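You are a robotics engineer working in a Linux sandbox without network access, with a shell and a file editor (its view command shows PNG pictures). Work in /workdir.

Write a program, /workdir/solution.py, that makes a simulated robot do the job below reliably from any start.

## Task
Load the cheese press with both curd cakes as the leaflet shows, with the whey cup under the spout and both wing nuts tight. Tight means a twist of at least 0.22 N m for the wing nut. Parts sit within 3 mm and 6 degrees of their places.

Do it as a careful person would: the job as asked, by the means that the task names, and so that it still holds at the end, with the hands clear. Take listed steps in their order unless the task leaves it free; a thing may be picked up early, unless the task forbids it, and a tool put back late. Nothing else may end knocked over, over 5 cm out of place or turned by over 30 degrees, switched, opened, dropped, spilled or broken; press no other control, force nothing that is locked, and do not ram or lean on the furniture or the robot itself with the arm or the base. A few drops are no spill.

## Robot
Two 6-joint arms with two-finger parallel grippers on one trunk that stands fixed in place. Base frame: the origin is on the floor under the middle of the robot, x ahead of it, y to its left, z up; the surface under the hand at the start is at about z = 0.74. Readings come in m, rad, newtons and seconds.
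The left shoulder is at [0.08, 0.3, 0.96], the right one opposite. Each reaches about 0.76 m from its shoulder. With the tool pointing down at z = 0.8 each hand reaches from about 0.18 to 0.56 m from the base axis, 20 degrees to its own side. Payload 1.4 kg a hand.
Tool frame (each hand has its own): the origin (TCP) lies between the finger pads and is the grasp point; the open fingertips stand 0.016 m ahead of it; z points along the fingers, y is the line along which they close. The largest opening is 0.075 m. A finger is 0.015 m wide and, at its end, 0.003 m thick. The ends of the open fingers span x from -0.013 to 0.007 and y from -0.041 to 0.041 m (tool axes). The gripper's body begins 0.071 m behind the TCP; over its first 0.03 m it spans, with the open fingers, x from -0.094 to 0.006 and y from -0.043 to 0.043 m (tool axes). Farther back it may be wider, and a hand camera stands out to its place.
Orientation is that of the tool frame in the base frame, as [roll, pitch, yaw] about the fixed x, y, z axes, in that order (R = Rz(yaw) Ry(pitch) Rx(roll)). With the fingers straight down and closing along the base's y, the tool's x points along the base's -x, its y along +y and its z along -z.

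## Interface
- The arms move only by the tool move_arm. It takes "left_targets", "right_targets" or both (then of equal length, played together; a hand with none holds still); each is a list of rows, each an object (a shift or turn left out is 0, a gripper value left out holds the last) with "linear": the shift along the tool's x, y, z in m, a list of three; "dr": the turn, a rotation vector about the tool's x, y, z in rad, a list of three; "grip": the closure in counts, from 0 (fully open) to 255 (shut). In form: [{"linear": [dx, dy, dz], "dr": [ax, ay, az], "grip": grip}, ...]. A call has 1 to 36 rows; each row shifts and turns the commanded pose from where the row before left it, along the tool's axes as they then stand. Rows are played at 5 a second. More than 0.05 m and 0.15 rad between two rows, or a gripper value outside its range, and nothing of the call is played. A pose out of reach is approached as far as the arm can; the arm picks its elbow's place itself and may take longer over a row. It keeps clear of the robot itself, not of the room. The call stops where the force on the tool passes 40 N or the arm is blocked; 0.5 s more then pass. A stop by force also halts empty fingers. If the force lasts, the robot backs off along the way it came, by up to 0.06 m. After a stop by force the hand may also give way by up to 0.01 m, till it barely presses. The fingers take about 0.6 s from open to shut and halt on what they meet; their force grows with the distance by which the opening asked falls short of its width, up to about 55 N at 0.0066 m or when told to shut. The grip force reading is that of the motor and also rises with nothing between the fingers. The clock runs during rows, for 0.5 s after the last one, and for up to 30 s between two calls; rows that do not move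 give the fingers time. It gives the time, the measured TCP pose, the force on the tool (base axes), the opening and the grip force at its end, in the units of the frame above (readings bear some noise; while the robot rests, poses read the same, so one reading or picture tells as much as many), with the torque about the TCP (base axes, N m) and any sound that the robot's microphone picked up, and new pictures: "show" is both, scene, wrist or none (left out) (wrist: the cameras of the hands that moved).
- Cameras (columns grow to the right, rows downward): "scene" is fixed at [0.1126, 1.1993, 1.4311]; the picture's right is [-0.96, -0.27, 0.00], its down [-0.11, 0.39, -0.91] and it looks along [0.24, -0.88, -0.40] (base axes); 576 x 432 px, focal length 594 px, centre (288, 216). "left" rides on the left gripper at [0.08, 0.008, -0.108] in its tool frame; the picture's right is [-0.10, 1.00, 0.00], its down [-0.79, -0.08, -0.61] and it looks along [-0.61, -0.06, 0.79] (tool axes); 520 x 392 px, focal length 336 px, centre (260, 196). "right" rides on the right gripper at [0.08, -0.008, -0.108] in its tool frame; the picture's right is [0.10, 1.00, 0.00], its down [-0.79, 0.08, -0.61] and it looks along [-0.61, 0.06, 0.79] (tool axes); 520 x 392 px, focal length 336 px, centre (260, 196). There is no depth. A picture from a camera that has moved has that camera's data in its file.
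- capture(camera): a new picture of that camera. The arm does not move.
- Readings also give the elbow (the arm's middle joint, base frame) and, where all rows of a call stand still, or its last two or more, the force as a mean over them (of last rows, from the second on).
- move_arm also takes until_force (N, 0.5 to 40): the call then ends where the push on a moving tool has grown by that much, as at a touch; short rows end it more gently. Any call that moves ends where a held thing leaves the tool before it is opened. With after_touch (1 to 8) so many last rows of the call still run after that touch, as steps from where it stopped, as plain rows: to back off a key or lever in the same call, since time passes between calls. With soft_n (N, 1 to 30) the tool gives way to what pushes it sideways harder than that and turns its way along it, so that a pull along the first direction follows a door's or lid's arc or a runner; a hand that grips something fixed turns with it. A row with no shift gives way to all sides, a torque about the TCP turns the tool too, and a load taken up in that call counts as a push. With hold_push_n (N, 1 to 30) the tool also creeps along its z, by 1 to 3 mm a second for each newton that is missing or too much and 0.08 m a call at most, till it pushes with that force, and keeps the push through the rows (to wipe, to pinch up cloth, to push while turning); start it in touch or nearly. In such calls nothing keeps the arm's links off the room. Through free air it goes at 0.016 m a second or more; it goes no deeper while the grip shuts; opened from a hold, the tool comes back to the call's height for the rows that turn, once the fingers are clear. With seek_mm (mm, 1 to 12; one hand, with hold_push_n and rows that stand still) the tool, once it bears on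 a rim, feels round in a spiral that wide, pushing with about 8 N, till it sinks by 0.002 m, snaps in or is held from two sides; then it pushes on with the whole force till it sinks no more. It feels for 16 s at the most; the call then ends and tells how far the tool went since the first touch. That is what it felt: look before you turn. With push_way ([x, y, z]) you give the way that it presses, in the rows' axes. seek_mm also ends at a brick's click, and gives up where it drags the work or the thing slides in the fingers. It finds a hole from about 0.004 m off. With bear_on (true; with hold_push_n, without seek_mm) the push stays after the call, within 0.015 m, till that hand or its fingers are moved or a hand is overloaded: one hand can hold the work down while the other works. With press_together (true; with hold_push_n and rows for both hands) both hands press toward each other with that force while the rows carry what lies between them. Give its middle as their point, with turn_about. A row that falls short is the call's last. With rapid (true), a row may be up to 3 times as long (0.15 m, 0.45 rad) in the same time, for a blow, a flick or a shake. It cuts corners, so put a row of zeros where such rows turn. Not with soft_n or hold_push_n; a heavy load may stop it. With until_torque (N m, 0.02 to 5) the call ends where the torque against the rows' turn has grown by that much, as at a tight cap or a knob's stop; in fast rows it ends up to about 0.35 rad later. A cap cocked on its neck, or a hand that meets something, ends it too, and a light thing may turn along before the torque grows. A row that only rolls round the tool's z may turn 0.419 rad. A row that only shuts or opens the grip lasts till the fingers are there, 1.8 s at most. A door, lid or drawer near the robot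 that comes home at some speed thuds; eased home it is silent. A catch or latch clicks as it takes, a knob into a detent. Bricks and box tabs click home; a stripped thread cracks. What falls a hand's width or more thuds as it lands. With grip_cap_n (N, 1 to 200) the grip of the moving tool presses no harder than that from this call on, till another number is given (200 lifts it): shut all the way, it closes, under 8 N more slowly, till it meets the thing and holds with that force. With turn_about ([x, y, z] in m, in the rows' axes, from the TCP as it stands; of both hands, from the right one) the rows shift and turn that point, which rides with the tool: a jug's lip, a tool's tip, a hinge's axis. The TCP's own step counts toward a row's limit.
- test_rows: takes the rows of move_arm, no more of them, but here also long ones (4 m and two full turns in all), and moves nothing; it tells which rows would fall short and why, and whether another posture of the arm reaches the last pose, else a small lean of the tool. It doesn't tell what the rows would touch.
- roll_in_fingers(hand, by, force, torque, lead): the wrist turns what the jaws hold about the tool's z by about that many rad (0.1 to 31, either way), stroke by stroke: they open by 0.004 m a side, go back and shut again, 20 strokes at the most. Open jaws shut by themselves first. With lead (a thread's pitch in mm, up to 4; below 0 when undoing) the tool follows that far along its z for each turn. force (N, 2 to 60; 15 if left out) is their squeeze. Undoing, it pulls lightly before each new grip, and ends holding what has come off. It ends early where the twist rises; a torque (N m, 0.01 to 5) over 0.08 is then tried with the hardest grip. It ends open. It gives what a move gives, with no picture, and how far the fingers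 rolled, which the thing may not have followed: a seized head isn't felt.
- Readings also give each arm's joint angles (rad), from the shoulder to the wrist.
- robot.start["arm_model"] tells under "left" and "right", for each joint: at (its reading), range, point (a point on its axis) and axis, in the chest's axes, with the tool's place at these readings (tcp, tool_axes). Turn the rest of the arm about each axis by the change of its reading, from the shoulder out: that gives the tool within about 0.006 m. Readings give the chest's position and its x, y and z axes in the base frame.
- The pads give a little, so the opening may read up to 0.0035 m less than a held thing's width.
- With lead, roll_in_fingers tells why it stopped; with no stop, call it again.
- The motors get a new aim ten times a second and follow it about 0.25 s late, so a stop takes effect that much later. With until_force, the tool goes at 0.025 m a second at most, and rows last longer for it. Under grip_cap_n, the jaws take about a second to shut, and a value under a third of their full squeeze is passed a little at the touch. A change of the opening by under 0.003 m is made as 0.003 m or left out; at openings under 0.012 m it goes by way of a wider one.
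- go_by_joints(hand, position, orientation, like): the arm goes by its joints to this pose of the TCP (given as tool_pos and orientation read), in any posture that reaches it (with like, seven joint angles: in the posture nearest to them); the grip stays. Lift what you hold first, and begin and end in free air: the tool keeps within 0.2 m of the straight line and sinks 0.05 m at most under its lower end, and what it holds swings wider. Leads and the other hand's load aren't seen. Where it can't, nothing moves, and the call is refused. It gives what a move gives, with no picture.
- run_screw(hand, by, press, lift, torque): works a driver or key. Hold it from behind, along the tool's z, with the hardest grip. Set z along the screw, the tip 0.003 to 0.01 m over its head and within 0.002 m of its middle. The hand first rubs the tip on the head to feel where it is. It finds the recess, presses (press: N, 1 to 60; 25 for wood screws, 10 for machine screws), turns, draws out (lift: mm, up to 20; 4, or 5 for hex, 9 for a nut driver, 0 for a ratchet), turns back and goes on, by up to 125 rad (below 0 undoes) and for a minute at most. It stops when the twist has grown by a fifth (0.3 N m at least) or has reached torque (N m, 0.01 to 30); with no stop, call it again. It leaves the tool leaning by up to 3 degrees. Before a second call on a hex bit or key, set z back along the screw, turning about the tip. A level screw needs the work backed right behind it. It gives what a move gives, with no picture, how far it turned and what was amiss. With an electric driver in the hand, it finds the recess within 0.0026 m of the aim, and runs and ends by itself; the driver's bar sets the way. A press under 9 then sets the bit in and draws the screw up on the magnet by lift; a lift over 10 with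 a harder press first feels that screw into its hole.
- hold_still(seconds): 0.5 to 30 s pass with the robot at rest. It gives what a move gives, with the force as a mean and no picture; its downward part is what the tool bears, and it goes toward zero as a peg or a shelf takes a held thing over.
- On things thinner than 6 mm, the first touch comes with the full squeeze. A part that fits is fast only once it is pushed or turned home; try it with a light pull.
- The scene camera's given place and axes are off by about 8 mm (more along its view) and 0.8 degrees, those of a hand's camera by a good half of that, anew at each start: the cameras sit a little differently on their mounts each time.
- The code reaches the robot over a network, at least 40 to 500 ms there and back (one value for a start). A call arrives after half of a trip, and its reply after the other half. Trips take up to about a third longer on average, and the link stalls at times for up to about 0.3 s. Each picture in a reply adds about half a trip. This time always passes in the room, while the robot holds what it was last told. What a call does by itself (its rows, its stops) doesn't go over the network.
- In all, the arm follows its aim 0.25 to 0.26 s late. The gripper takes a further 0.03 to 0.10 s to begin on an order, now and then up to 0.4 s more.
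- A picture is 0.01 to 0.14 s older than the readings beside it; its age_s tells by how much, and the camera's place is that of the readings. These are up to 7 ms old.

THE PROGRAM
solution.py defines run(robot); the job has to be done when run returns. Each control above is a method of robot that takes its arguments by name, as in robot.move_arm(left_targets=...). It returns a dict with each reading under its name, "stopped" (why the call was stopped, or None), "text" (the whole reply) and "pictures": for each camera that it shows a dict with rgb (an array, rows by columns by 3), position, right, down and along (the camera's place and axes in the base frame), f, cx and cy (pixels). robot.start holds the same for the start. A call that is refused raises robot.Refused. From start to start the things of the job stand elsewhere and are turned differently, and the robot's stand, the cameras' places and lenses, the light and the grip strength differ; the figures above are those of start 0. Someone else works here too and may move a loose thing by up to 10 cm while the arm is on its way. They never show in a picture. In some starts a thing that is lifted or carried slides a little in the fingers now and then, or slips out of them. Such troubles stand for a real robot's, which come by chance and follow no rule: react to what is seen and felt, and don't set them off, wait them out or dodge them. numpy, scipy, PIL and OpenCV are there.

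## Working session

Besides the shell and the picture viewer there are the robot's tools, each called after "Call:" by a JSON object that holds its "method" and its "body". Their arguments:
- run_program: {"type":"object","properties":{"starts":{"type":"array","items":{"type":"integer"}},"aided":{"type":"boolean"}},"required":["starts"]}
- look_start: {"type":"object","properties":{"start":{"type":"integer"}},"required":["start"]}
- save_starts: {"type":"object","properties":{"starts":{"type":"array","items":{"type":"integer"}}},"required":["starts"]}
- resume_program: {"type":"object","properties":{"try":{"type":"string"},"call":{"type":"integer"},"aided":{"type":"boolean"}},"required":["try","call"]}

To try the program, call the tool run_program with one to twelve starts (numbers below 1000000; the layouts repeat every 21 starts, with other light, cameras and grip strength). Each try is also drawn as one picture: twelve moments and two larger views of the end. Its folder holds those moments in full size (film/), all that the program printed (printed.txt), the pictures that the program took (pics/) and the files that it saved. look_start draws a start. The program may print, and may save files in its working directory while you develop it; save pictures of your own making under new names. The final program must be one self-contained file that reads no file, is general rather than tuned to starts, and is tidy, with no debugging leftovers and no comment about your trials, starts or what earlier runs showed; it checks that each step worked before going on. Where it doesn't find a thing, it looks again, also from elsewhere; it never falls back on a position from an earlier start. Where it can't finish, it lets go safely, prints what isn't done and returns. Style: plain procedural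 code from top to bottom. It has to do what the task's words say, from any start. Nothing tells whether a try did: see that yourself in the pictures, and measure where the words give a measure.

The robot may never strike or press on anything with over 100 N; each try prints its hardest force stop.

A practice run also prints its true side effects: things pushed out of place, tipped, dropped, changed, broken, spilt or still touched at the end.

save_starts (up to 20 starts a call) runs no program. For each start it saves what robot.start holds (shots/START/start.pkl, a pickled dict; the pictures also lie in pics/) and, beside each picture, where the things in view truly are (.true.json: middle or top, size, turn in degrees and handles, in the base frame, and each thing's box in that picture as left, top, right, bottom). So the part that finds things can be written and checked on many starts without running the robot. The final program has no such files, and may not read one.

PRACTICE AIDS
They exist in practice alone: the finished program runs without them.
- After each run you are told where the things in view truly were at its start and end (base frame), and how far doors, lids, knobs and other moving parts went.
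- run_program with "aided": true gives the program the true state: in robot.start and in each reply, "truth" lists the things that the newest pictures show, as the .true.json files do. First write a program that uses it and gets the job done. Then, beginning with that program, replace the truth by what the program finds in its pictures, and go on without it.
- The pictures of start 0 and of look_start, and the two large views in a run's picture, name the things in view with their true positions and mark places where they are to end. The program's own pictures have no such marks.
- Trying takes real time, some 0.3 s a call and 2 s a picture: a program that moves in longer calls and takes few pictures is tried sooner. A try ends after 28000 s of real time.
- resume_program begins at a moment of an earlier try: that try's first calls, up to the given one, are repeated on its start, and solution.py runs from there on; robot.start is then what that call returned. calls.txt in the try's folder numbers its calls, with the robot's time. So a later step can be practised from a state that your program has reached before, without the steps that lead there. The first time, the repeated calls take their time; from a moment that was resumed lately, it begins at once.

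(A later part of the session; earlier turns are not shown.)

```bash
cd /workdir; cat dev/src/84_bar.py dev/src/86_nuts.py; cat dev/steps.py dev/dv.py
```

```text
# ---------------------------------------------------------------- the bar

FLAT = hold((0.080, 0, 0.008), 0.016, 200, spare=0.026)
BAR_REST = 0.169
HANDED = np.array([0.001, 0.001, 0.001, 0.03, 0.03, 0.03])


def plan_bar(bar, giver):
    """One hand lifts the bar by its sides.  No arm reaches over the rods with that grip,
    so the other hand takes it over in the air, by its top and bottom."""
    taker = other_than(giver)
    side = taker.side
    grips = np.array([leaning(FLAT.point + (0.02 * skew, -0.003 * side, 0), side * (skew - np.pi / 2), np.pi / 2,
                              side * np.pi / 2) @ frame(-PAD) for skew in np.radians([-5, 5, 12])])
    seat = world.press.pose @ upright(0, 0, BAR_REST, side * np.pi / 2)
    seated = grip_costs(taker, bar, seat, grips, 0.05, FLAT.width + 0.010)
    meetings = [upright(x, side * y, 1.0, side * yaw) for x in (0.36, 0.41) for y in (-0.13, -0.08) for yaw in (0.9, 1.2)]
    costs = np.array([seated + grip_costs(taker, bar, meeting, grips, 0, FLAT.opening) for meeting in meetings])
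    meeting, grip = np.unravel_index(costs.argmin(), costs.shape)
    plan = plan_move(giver, bar, meetings[meeting], 0, (0, np.pi))
    plan.cost += costs.min()
    plan.flip = upright(0, 0, 0, plan.turn)
    plan.meeting, plan.second = meetings[meeting] @ plan.flip, plan.flip @ grips[grip]
    return plan


def pass_bar(plan):
    bar, giver, taker = plan.thing, plan.arm, other_than(plan.arm)
    travel(giver, plan.meeting @ inv(bar.pose))
    sight(giver, bar)
    set_grip(taker, FLAT.opening)
    travel(taker, backed(place_of(bar) @ plan.second, 0.06))
    sight(taker, bar)
    settle(taker, backed(place_of(bar) @ plan.second, 0.04), np.eye(4), 0.002, SQUARE, 3)
    follow(taker, straight(taker, place_of(bar) @ plan.second), 0.012)
    sight(giver, bar)
    sight(taker, bar)
    settle(taker, place_of(bar) @ plan.second @ frame(PAD), frame(PAD), 0.0012, (1, 1, 1, 0.06, 0.06, 0.04), 5)
    shut_on(taker, bar, Record(**{**vars(FLAT), 'point': carry(plan.flip, FLAT.point[None])[0]}))
    bar.source, bar.flip = None, plan.flip
    loosen(bar, HANDED, inv(bar.pose))
    set_grip(giver, OPEN)
    draw_back(giver)
    look(giver, bar)
    sight(taker, bar)


def thread_bar(bar):
    """Slip the near hole over its rod with the far end a little raised, then the far one."""
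    arm, press = bar.holder, world.press
    watcher, side = other_than(arm), arm.side
    near, far = bar.flip @ frame((ROD_Y, 0, 0)), bar.flip @ frame((-ROD_Y, 0, 0))

    def over(rod, height, slope):
        return rod_frame(rod, ROD_TOP + height, side * np.pi / 2) @ frame(turn=(0, slope, 0))

    def height_of(hole):
        return (inv(press.pose) @ place_of(bar) @ hole)[2, 3] - ROD_TOP

    def see():
        look(watcher, bar)
        look(arm, bar)

    rest(watcher)
    travel(arm, over(side, 0.018, 0.035) @ inv(bar.pose @ near))
    watch_rod(watcher, -side)
    for _ in range(5):
        for _ in range(5):
            see()
            goal = shifted(over(side, 0, 0.035), -0.0025 * sinking(arm, bar)[0])
            if settle(arm, goal, bar.pose @ near, 0.0004, (1, 1, 0.4, 0.06, 0.015, 0.05), 0):
                break
            settle(arm, goal, bar.pose @ near, 0.0005, (1, 1, 0.4, 0.06, 0.015, 0.05), 4)
        follow(arm, [joints_of(arm) + sinking(arm, bar)[1] * (height_of(near) + 0.005)], 0.004, free=False)
        see()
        if height_of(near) < -0.0025:
            break
        rise(arm, 0.008)
    else:
        raise Trouble('the bar does not go over the first rod')
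    for _ in range(5):
        for _ in range(4):
            goal = over(-side, 0.002, 0.035)
            if settle(arm, goal, bar.pose @ far, 0.0005, (1, 0.3, 0.3, 0.05, 0.015, 0.15), 0):
                break
            settle(arm, goal, bar.pose @ far, 0.0005, (1, 0.3, 0.3, 0.05, 0.015, 0.15), 3, False)
            see()
        follow(arm, straight(arm, over(side, -0.007, -0.005) @ inv(bar.pose @ near)), 0.002, free=False)
        see()
        if height_of(far) < -0.003:
            break
        follow(arm, straight(arm, over(side, -0.005, 0.04) @ inv(bar.pose @ near)), 0.004, free=False)
        see()
    else:
        raise Trouble('the bar does not go over the second rod')
    follow(arm, straight(arm, over(side, BAR_REST - ROD_TOP - 0.001, 0) @ inv(bar.pose @ near)), 0.004, free=False)
    see()
    if max(height_of(near), height_of(far)) > BAR_REST - ROD_TOP + 0.012:
        raise Trouble('the bar jams on the rods')
    let_go(arm, rod_frame(0, BAR_REST)[2, 3])
    look(watcher, bar)
    sight(arm, bar)
    if max(height_of(near), height_of(far)) > BAR_REST - ROD_TOP + 0.004:
        raise Trouble('the bar does not lie on the followers')


# ---------------------------------------------------------------- the wing nuts

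THREAD_START, PITCH = 0.192, 0.00125
ON_ROD = np.array([0.0004, 0.0004, 0.0005, 0.003, 0.003, 0.03])
LOOKING, TURNING = 0.84, 1.36  # leans of the hand
SWING = 1.18
ON_HUB, WEDGED = 0.0182, 0.034  # openings of the hand
FULL = 55
TIGHT, FIRM = 0.7, 1.1  # twists as read, well above the 0.22 asked for, because joint friction blurs them
TIP = frame(FINGER_BACK[0] * (1, 0, 1))


def bearing_of(arm, nut):
    return np.arctan2(*(nut.pose[:3, 3] - arm.base)[1::-1])


def heading_of(arm):
    return np.arctan2(*tool_of(arm)[1::-1, 2])


def on_press(thing):
    return inv(world.press.pose) @ place_of(thing)


def gap_under(nut):
    return (inv(all_of('bar')[0].pose) @ nut.pose)[2, 3] - SHAPES['bar'].high[2]


def around_nut(nut, heading, lean, height):
    """The tool with both wings of a nut between its fingers, and their tips so high over its foot."""
    return upright(*nut.pose[:3, 3], heading) @ leaning((0.021, 0, height), 0, lean) @ inv(TIP)


def swing(arm, nut, heading, lean, height):
    """Carry the fingers round a nut.  It does no harm if they slide off its hub."""
    now = (heading_of(arm), np.arccos(-tool_of(arm)[2, 2]))
    stops = np.linspace(now, (heading, lean), int(norm(np.subtract(now, (heading, lean))) / 0.2) + 2)[1:]
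    path = through(arm, [around_nut(nut, *stop, height) for stop in stops])
    try:
        follow(arm, path, 0.033, free=False)
    except Slipped:
        pass


def see_nut(arm, nut):
    """Measure how high a nut is on its rod and how it is turned."""
    view = steady_view(arm)
    measure(view, world.press, 0.5, True)
    measure(view, all_of('bar')[0], 0.5, True)
    believed = upright(0, arm.side * ROD_Y, min(on_press(nut)[2, 3], THREAD_START), yaw_of(on_press(nut)))
    seen, others = inv(camera_of(view)) @ world.press.pose @ believed, blockers(view, nut)
    prior, turns = np.diag(np.square(ON_ROD * (1.5, 1.5, 1.5, 1, 1, 1))), np.radians(np.arange(-90, 90, 7.5))
    fits = [fit_edges(view, nut.shape, seen @ upright(0, 0, 0, turn), prior, others) for turn in turns]
    scores = [fit.share - 0.05 * abs(turn) if fit else 0 for fit, turn in zip(fits, turns)]
    best = np.argmax(scores)
    if scores[best] < 0.5:
        raise Trouble(f'the {arm.name} nut is not seen on its rod')
    tie_to_press(nut, believed @ upright(0, 0, 0, turns[best] + fits[best].x[5]), ON_ROD)
    measure(view, nut, 0.5)


def twist_on(arm, nut):
    """The torque with which the nut resists being tightened."""
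    twists = []
    for _ in range(3):
        take_reading(world.robot.hold_still(seconds=1.3))
        torque, force = world.reading[arm.name + '_wrist_torque'], world.reading[arm.name + '_contact_force']
        twists.append(torque + np.cross(tool_of(arm)[:3, 3] - nut.pose[:3, 3], force))
    return np.mean(twists, axis=0)[2]


def drive_nut(arm, nut, heading, end, height):
    """Shut the fingers on the wings at a slant and swing round; tells whether the nut is tight.
    A nut that resists pries the fingers apart, so their squeeze limits the twist.
    It is tight when it no longer creeps under a firm twist."""
    step, force = (0.45, 28) if gap_under(nut) < 0.002 else (np.pi, 15)
    set_grip(arm, 0, force)
    if arm.opening > WEDGED:
        force = FULL
        heading = end = max(heading - 0.3, end)
        set_grip(arm, 0, force)
        swing(arm, nut, heading, TURNING, height)
    for _ in range(30):
        if arm.opening < ON_HUB:
            if heading <= end:
                break
            heading = max(heading - step, end)
            swing(arm, nut, heading, TURNING, height)
            continue
        before = arm.opening
        twist = twist_on(arm, nut)
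        if arm.opening > ON_HUB and twist < FIRM and force < FULL:
            force *= 1.41
            set_grip(arm, 0, force)
        elif before - arm.opening < 0.00025:
            return twist > TIGHT
    return False


def stroke(arm, nut):
    """Turn a nut by up to half a turn and look at it again; tells whether it is tight."""
    middle = bearing_of(arm, nut)
    end = middle - SWING
    wings = end + 0.45 + (yaw_of(nut.pose) - 0.45 - end) % np.pi
    heading = np.clip(wings - 0.6, end, middle + SWING)
    height, tight = np.clip(0.004 - gap_under(nut), 0.001, 0.004), False
    swing(arm, nut, heading, TURNING, height + 0.005)
    if settle(arm, around_nut(nut, heading, TURNING, height) @ TIP, TIP, 0.0018, (0.4, 0.4, 1, 0.01, 0.01, 0.01), 3):
        tight = drive_nut(arm, nut, heading, end, height)
        turned = heading_of(arm) + np.arcsin(min(arm.opening / 0.046, 1)) - wings
        nut.pose = nut.pose @ upright(0, 0, PITCH * turned / (2 * np.pi), turned)
        set_grip(arm, 0.06)
    swing(arm, nut, middle, LOOKING, 0.007)
    see_nut(arm, nut)
    return tight


def screw(side, level):
    """Turn a nut till it is tight or down to a level; tells whether it is tight, and whether it turned."""
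    arm, nut = world.arms[side < 0], world.placed['nut', side]
    rest(other_than(arm))
    set_grip(arm, 0.06)
    travel(arm, backed(around_nut(nut, bearing_of(arm, nut), LOOKING, 0.007), 0.06))
    look(arm)
    follow(arm, straight(arm, backed(tool_of(arm), -0.06)), 0.012)
    see_nut(arm, nut)
    yaw = yaw_of(nut.pose)
    for count in range(30):
        tight = stroke(arm, nut)
        if tight or on_press(nut)[2, 3] < level:
            draw_back(arm, 0.06)
            return tight, count > 0 or not tight or abs(wrapped(yaw_of(nut.pose) - yaw, np.pi)) > 0.15
    raise Trouble(f'the {arm.name} nut does not go down')


def tighten_nuts():
    """Run the nuts down evenly, the higher one first, so that the bar stays level, till neither gives any more."""
    loose = set(SIDES)
    for _ in range(20):
        heights = {side: on_press(world.placed['nut', side])[2, 3] for side in SIDES}
        side = max(loose, key=heights.get)
        near = on_press(all_of('bar')[0])[2, 3] + SHAPES['bar'].high[2] + 0.002
        level = near if heights[side] > near + 0.001 else heights[-side] - 0.0002 if -side in loose else near - 0.004
        tight, turned = screw(side, level)
        if turned:
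            loose.add(-side)
        if tight:
            loose.remove(side)
        if not loose:
            return
    raise Trouble('the nuts keep giving')


from dv import *
import glob,resource
def go(robot,runs=None,until=None,then=None,more=()):
    """runs: folders whose checkpoint is matched to robot.start"""
    try:
        first=0
        if robot.start['time']>0:
            key=lambda r:np.r_[r['left_joint angles'],r['right_joint angles'],1e-4*r['time']]
            d,f=min((np.abs(key(pickle.load(open(f,'rb'))['reading'])-key(robot.start)).max(),f) for r in runs for f in glob.glob(f'/workdir/runs/{r}/ck_*.pkl'))
            restore(robot,f);first=int(f.split('ck_')[1][:2])+1 if then is None else then;say('resumed',f,d)
        else: begin(Logged(robot))
        trace()
        S=list(P.STEPS)+list(more)
        for k,(name,f,*a) in enumerate(S):
            if k<first: continue
            if not P.insist(f,*a): say('NOT DONE',name);break
            checkpoint('%02d'%k)
            if k==until: break
        else: say('ALL DONE')
        if until is None: P.insist(P.withdraw)
    except Exception as e:
        import traceback;tb=traceback.extract_tb(e.__traceback__);say('CRASH',repr(e),[f'{f.name}:{f.lineno}' for f in tb[1:]])
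    finally:
        u=resource.getrusage(0);say(' END cpu',round(u.ru_utime),'MB',u.ru_maxrss//1000);world.robot.save()
# development helpers
import sys,pickle,time; sys.path.insert(0,'/workdir/dev')
import press as P
from press import *
from mont import mont
np.set_printoptions(precision=2,suppress=True,linewidth=170)
def init(start):
    world.__dict__.clear(); begin(Record(start=start))
def dots(rgb,sets,s=2,box=None):
    im=cv2.resize(np.ascontiguousarray(np.clip(rgb,0,255).astype(np.uint8)),None,fx=s,fy=s,interpolation=cv2.INTER_CUBIC)
    for uv,col in sets:
        for u,v in uv:
            if abs(u)<2000 and abs(v)<2000: cv2.circle(im,(int(((u+.5)*s-.5)*16),int(((v+.5)*s-.5)*16)),14,col,-1,cv2.LINE_AA,4)
    return im if box is None else im[box[1]*s:box[3]*s,box[0]*s:box[2]*s]
def overlay_sets(view):
    sets=[]
    for t in world.things:
        seen=inv(camera_of(view))@place_of(t);p,w=visible_edges(view,t.shape,seen,blockers(view,t))
        sets.append((project(view,carry(seen,p)),(0,255,0) if t.holder else (255,0,0)))
    for sh,at in hand_parts(view.opening)[:2]:
        sets.append((project(view,carry(inv(mount_of(view.arm))@at,sh.points[::3])),(255,255,0)))
    return sets
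def overlay(view,s=2): return dots(view.image,overlay_sets(view),s)

# ---- logging robot
import os,json
class Logged:
    def __init__(s,robot,calls=0):
        s._r=robot;s.start=robot.start;s.Refused=robot.Refused;s.n=calls;s.log=[('start',{},s._slim(robot.start))];s.t0=time.time()
    def _slim(s,d):
        d=dict(d)
        if d.get('pictures'): d['pictures']={k:{**v,'rgb':None} for k,v in d['pictures'].items()}
        return d
    def __getattr__(s,name):
        f=getattr(s._r,name)
        def call(**kw):
            d=f(**kw);s.n+=1;s.log.append((name,kw,s._slim(d)))
            if d.get('truth'): world.truth=d['truth']
            return d
        return call
    def save(s,f='log.pkl'): pickle.dump(s.log,open(f,'wb'))
class _L:
    def __init__(s,out): s.out=out
    def write(s,x):
        if s.out or 'runs/' not in os.getcwd(): sys.stdout.write(x)
        if 'runs/' in os.getcwd(): open('trace.txt','a').write(x)
    def flush(s): sys.stdout.flush()
LOG,BOTH=_L(0),_L(1)
def say(*a):
    r=getattr(world,'robot',None)
    print(f"[{getattr(r,'n',0)} t={world.reading.get('time',0):.0f} w={time.time()-getattr(r,'t0',time.time()):.0f}]",*a,flush=True,file=LOG if a and str(a[0]).startswith(' ') or a[0]=='CHECKPOINT' else BOTH)
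def checkpoint(name):
    pickle.dump(dict({k:v for k,v in world.__dict__.items() if k not in('robot','view')},calls=world.robot.n),open(f'ck_{name}.pkl','wb'));say('CHECKPOINT',name)
def restore(robot,f):
    d=pickle.load(open(f,'rb'));world.__dict__.clear();world.__dict__.update(d);world.robot=Logged(robot,d['calls'])
    for a in world.arms:
        if a.held: a.held.shape=Record(**{**vars(SHAPES[a.held.kind]),'squeeze':a.held.shape.squeeze})
    for t in world.things:
        if not t.holder: t.shape=SHAPES[t.kind]
def savepic(im,name):
    os.makedirs('ov',exist_ok=True);cv2.imwrite(f'ov/{world.robot.n:04d}_{name}.jpg',im[...,::-1],[1,90])

NAMES={'whey pan':'pan','cheese mould':'mould','curd cake':'cake','wooden follower':'follower','pressure bar':'bar','whey cup':'cup','wing nut':'nut','curd board':'board'}
def true_pose(t):
    k=NAMES[t['name']];yaw=np.radians(t['yaw']+90*(k=='pan'));p=upright(*t['centre'][:2],t['foot_top_z'][0],yaw)
    return k,(p@frame((0.0155,0,0)) if k=='pan' else p)
def nearest_truth(thing):
    c=[true_pose(t)+(t,) for t in getattr(world,'truth',[]) if NAMES.get(t['name'])==thing.kind]
    return min(c,key=lambda x:norm(x[1][:3,3]-place_of(thing)[:3,3]))[2] if c else None
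def tell(thing):
    t=nearest_truth(thing);p=place_of(thing);c=carry(p,((thing.shape.low+thing.shape.high)/2)[None])[0]
    return f"{thing.kind} est {(c*1e3).round(1)} yaw {np.degrees(yaw_of(p)):.1f} tilt {np.degrees(tilt_of(p)):.1f}"+(f" | true {np.array(t['centre'])*1e3} yaw {t['yaw']} tilt {t['tilt']}" if t else '')
def wrap(name,after=None,before=None):
    f=getattr(P,name)
    def g(*a,**k):
        n=getattr(world.robot,'n',0)
        if before: before(*a,**k)
        r=f(*a,**k)
        if after: after(r,n,*a,**k)
        return r
    setattr(P,name,g)
def desc(p):
    if not np.isfinite(p.cost): return 'NONE'
    a=p.thing.pose@p.grip
    return '%s %s %.1f w%d l%d h%d'%(p.thing.kind,p.arm.name[0],p.cost,p.way.width*1e3,round(np.degrees(np.arccos(-a[2,2]))),round(np.degrees(np.arctan2(a[1,2],a[0,2]))))
def tw(arm):
    return world.reading[arm.name+'_wrist_torque'][2]
def trace(pics=True):
    def look(v,n,arm,*h):
        say(' look',arm.name[0],' '.join(f'{t.kind[:3]}{t.share:.2f}' for t in world.things if t.share is not None),*[tell(a.held) for a in world.arms if a.held])
        if pics: savepic(overlay(v),arm.name[0])
    def settle(r,n,arm,goal,point,*a,**k):
        now=tool_of(arm)@point
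        if world.robot.n>n: say(' settle',r,world.robot.n-n,'calls',((now-goal)[:3,3]*1e3).round(1),(turn_of(now@inv(goal))*1e3).round())
    wrap('align',lambda r,n,v:r or say(' UNALIGNED',v.arm.name[0]));wrap('sink',lambda r,n,t,*a:r or say(' BLOCKED',tell(t)))
    wrap('look',look);wrap('settle',settle)
    wrap('set_grip',lambda r,n,arm,*a:say(' grip',a,'->',arm.opening,world.reading[arm.name+'_grasp_force']))
    wrap('loosen',before=lambda t,sp,*a:say(' LOOSEN',t.kind) if sp is P.SLIPPED or sp is P.NUDGED else 0)
    wrap('search',lambda r,n,v,kind,*a,**k:say(' search',kind,[(round(float(p.share),2),round(float(p.score),2),(p.pose[:2,3]*1e3).round().astype(int).tolist()) for p in r[:4]]))
    wrap('take',lambda r,n,p:say(' TAKEN',tell(p.thing)),lambda p:say(' TAKE',desc(p),tell(p.thing)))
    wrap('line_up',lambda r,n,t,*a:say(' LINED',tell(t)))
    wrap('set_down',lambda r,n,t,*a:say(' SETDOWN',tell(t)))
    wrap('put',lambda r,n,t,*a:say(' PUT',tell(t)))
    wrap('pass_bar',lambda r,n,p:say(' PASSED',tell(p.thing)))
    wrap('thread_bar',lambda r,n,t:say(' PUT',tell(t)))
    wrap('find_again',lambda r,n,t:say(' FOUND',tell(t)))
    wrap('twist_on',lambda r,n,arm,nut:say(' twist',round(r,2),arm.opening,world.reading[arm.name+'_grasp_force']))
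    wrap('stroke',lambda r,n,arm,nut:say(' STROKE',arm.name[0],r,round(gap_under(nut),4),tell(nut)))
    wrap('screw',lambda r,n,*a:say(' SCREW',a,r))
    v0=P.take_view
    def take_view(arm): world.view=v0(arm);return world.view
    P.take_view=take_view
    if pics: wrap('see_nut',lambda r,n,arm,nut:savepic(overlay(world.view),arm.name[0]))
    i0=Trouble.__init__
    def ti(s,msg):
        import traceback;i0(s,msg);say(' TROUBLE',msg,'<',' '.join(f.name for f in traceback.extract_stack()[:-1] if f.filename.endswith('press.py'))[-90:])
    Trouble.__init__=ti
def aims_of(log,name):
    """commanded joints after each call, by integrating the rows from the start pose"""
    init(log[0][2]);arm=world.arms[name=='right'];arm.stand=np.eye(4);pose=chain(arm,arm.q)[0];q=arm.q;out=[q]
    for m,kw,r in log[1:]:
        for row in kw.get(name+'_targets',[]):
            pose=pose@frame(row.get('linear',(0,0,0)),row.get('dr',(0,0,0)));q=solve_joints(arm,pose,q)[0][0]
        if r.get('stopped'): q=np.array(r[name+'_joint angles'])[JOINTS];pose=chain(arm,q)[0]
        out.append(q)
    return arm,out
```

```bash
cd /workdir; cat dev/t_fall.py; cat dev/ed.py; cat dev/rep.py; grep -h -A3 "TROUBLE" runs/03[23]_*/trace.txt | grep " search" | cut -c1-170 | head -30
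```

```text
from rp import *
def case(run,ck,first,count,kind):
    class R: start=None;Refused=Exception
    R.start=pickle.load(open(f'/workdir/runs/{run}/log.pkl','rb'))[0][2]
    restore(R,f'/workdir/runs/{run}/ck_{ck:02d}.pkl');r=world.robot=Replay(run,first)
    views=[];n=first;thing=None
    while len(views)<count:
        n+=1;m,kw,d=r.reply(n)
        if m!='capture': take_reading(d);continue
        if thing is None:
            T=[t for t in d['truth'] if t['tilt']>10]
            cands=[t for t in world.things if t.kind==kind and not t.done]
            thing=cands[0] if len(cands)==1 else min(cands,key=lambda t:norm(t.pose[:2,3]-(0.388,-0.131)))
            thing.pose=upright(0,0,0)
        v=make_view(world.arms[kw['camera']=='right'],d['pictures'][kw['camera']]);P.align(v)
        for t in world.things:
            if t is not thing: measure(v,t)
        views.append(v);T=[t for t in d['truth'] if t['tilt']>10] or T
    return views,thing,T
if __name__=='__main__':
  out=[]
  for run,ck,first,kind in (('033_start36',3,145,'mould'),('032_start25',4,200,'cake'),('032_start21',10,553,'nut')):
    for count in eval(sys.argv[1]):
        views,thing,T=case(run,ck,first,count,kind);t0=time.time()
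        pl=search_fallen(views,thing,[]);c=(thing.shape.low+thing.shape.high)/2
        print(run,count,'%.0fs'%(time.time()-t0),'true',[(t['centre'],t['tilt']) for t in T],'press',world.press.pose[:2,3]*1e3)
        print('   ',[(round(float(p.evidence)),(carry(p.pose,c[None])[0]*1e3).round().astype(int).tolist(),round(np.degrees(tilt_of(p.pose)))) for p in pl[:2]+[q for q in pl if norm((q.pose-pl[0].pose)[:3,3])>0.04][:2]],flush=True)
    thing.pose=pl[0].pose;out+=[overlay(v,1) for v in views]
  mont(out,'m.png',3,1.0)
def sub(f,a,b):
    s=open('/workdir/dev/src/'+f).read();assert s.count(a)==1,(f,a,s.count(a));open('/workdir/dev/src/'+f,'w').write(s.replace(a,b))
def between(f,a,b,new):
    s=open('/workdir/dev/src/'+f).read();assert s.count(a)==1,(f,a,s.count(a));i=s.index(a);j=s.index(b,i+1) if b else len(s)
    open('/workdir/dev/src/'+f,'w').write(s[:i]+new+s[j:])
import sys,glob,re
for d in sorted(sum([glob.glob(f'/workdir/runs/{a}*') for a in sys.argv[1:]],[])):
    try: L=open(d+'/trace.txt').read().split('\n')
    except OSError: print(d,'no trace');continue
    ck=[l for l in L if 'CHECKPOINT' in l]
    print('==',d[14:],'last',ck[-1] if ck else None,[l[l.index(']')+2:] for l in L if ' END ' in l or 'ALL DONE' in l or 'NOT DONE' in l],'lined',sum('LINED' in l for l in L),'blocked',sum('BLOCKED' in l for l in L),'unal',sum('UNALIGNED' in l for l in L),'strokes',sum('STROKE' in l for l in L))
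    for l in [l for l in L if 'TROUBLE' in l or 'CRASH' in l or 'FOUND' in l][:9]: print('  ',re.sub(r' w=\d+','',l).replace('insist ','').replace('TROUBLE ','')[:190])
[556 t=938 w=1437]  search nut [(0.5, 0.29, [336, 9]), (0.41, 0.15, [332, 7]), (0.3, 0.12, [355, -135]), (0.33, 0.11, [365, -139])]
[597 t=1016 w=1512]  search nut [(0.39, 0.22, [336, 8]), (0.41, 0.14, [332, 7]), (0.31, 0.12, [356, -134]), (0.3, 0.1, [365, -139])]
[638 t=1093 w=1587]  search nut [(0.46, 0.26, [335, 2]), (0.42, 0.15, [334, 8]), (0.29, 0.09, [369, -138]), (0.29, 0.08, [410, 36])]
[679 t=1171 w=1667]  search nut [(0.43, 0.25, [338, 8]), (0.38, 0.14, [334, 8]), (0.34, 0.12, [359, -133]), (0.4, 0.11, [350, 4])]
[720 t=1249 w=1748]  search nut [(0.39, 0.22, [333, -1]), (0.32, 0.13, [357, -135]), (0.37, 0.12, [334, 4]), (0.28, 0.1, [370, -139])]
[761 t=1328 w=1825]  search nut [(0.42, 0.24, [338, 5]), (0.39, 0.14, [334, 8]), (0.31, 0.11, [356, -135]), (0.41, 0.1, [349, 4])]
[431 t=848 w=1231]  search nut [(0.69, 0.36, [563, -354]), (0.47, 0.14, [563, -355]), (0.37, 0.09, [561, -352]), (0.5, 0.09, [562, -354])]
[53 t=111 w=173]  search cup [(0.79, 0.47, [438, 444]), (0.75, 0.3, [436, 444]), (0.79, 0.26, [438, 445]), (0.34, 0.17, [404, 439])]
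[204 t=396 w=608]  search cake [(0.0, 0.0, [636, 128]), (0.0, 0.0, [630, -10]), (0.0, 0.0, [639, 116]), (0.0, 0.0, [645, 11])]
[245 t=479 w=713]  search cake [(0.0, 0.0, [636, 125]), (0.0, 0.0, [630, -10]), (0.0, 0.0, [663, 2]), (0.0, 0.0, [642, 14])]
[245 t=479 w=714]  search cake [(0.0, 0.0, [654, 116]), (0.0, 0.0, [651, 128]), (0.0, 0.0, [660, 2]), (0.0, 0.0, [645, -16])]
[286 t=561 w=816]  search cake [(0.0, 0.0, [636, 125]), (0.0, 0.0, [660, 2]), (0.0, 0.0, [627, -7]), (0.0, 0.0, [672, 14])]
[286 t=561 w=816]  search cake [(0.0, 0.0, [654, 122]), (0.0, 0.0, [648, -13]), (0.0, 0.0, [657, 5]), (0.0, 0.0, [678, 98])]
[327 t=643 w=919]  search cake [(0.0, 0.0, [636, 122]), (0.0, 0.0, [630, -10]), (0.0, 0.0, [663, 2]), (0.0, 0.0, [639, 14])]
[327 t=643 w=919]  search cake [(0.0, 0.0, [654, 119]), (0.0, 0.0, [660, 2]), (0.0, 0.0, [642, -19]), (0.0, 0.0, [684, 113])]
[368 t=725 w=1023]  search cake [(0.0, 0.0, [633, 125]), (0.0, 0.0, [669, 14]), (0.0, 0.0, [627, -10]), (0.0, 0.0, [663, 2])]
[368 t=725 w=1024]  search cake [(0.0, 0.0, [651, 119]), (0.0, 0.0, [660, 2]), (0.0, 0.0, [663, 119]), (0.0, 0.0, [654, 107])]
[409 t=805 w=1122]  search cake [(0.0, 0.0, [636, 122]), (0.0, 0.0, [645, 107]), (0.0, 0.0, [627, 131]), (0.0, 0.0, [639, 2])]
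[450 t=885 w=1218]  search cake [(0.0, 0.0, [636, 122]), (0.0, 0.0, [627, -10]), (0.0, 0.0, [633, 110]), (0.0, 0.0, [669, 116])]
[450 t=885 w=1218]  search cake [(0.0, 0.0, [654, 119]), (0.0, 0.0, [651, 107]), (0.0, 0.0, [687, 113]), (0.0, 0.0, [660, -1])]
[491 t=965 w=1311]  search cake [(0.0, 0.0, [636, 122]), (0.0, 0.0, [627, -10]), (0.0, 0.0, [663, 2]), (0.0, 0.0, [621, 14])]
[491 t=965 w=1311]  search cake [(0.0, 0.0, [654, 119]), (0.0, 0.0, [639, 2]), (0.0, 0.0, [645, -16]), (0.0, 0.0, [687, 113])]
[532 t=1045 w=1406]  search cake [(0.0, 0.0, [633, 125]), (0.0, 0.0, [642, 113]), (0.0, 0.0, [630, -13]), (0.0, 0.0, [651, 104])]
[532 t=1045 w=1406]  search cake [(0.0, 0.0, [651, 122]), (0.0, 0.0, [657, 110]), (0.0, 0.0, [654, 2]), (0.0, 0.0, [687, 113])]
[573 t=1126 w=1495]  search cake [(0.0, 0.0, [636, 125]), (0.0, 0.0, [627, -10]), (0.0, 0.0, [639, 101]), (0.0, 0.0, [657, 5])]
[573 t=1126 w=1495]  search cake [(0.0, 0.0, [654, 122]), (0.0, 0.0, [648, -13]), (0.0, 0.0, [657, 2]), (0.0, 0.0, [636, 8])]
[614 t=1205 w=1572]  search cake [(0.0, 0.0, [636, 125]), (0.0, 0.0, [630, -10]), (0.0, 0.0, [639, 14]), (0.0, 0.0, [639, 101])]
[614 t=1205 w=1572]  search cake [(0.0, 0.0, [654, 122]), (0.0, 0.0, [675, 98]), (0.0, 0.0, [660, 2]), (0.0, 0.0, [660, 110])]
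[409 t=929 w=1286]  search nut [(0.7, 0.4, [371, 78]), (0.69, 0.21, [373, 77]), (0.28, 0.09, [399, 60]), (0.26, 0.08, [398, 89])]
[135 t=242 w=367]  search pan [(0.8, 0.54, [679, 349]), (0.79, 0.43, [679, 349]), (0.79, 0.39, [679, 349]), (0.8, 0.34, [679, 348])]
```

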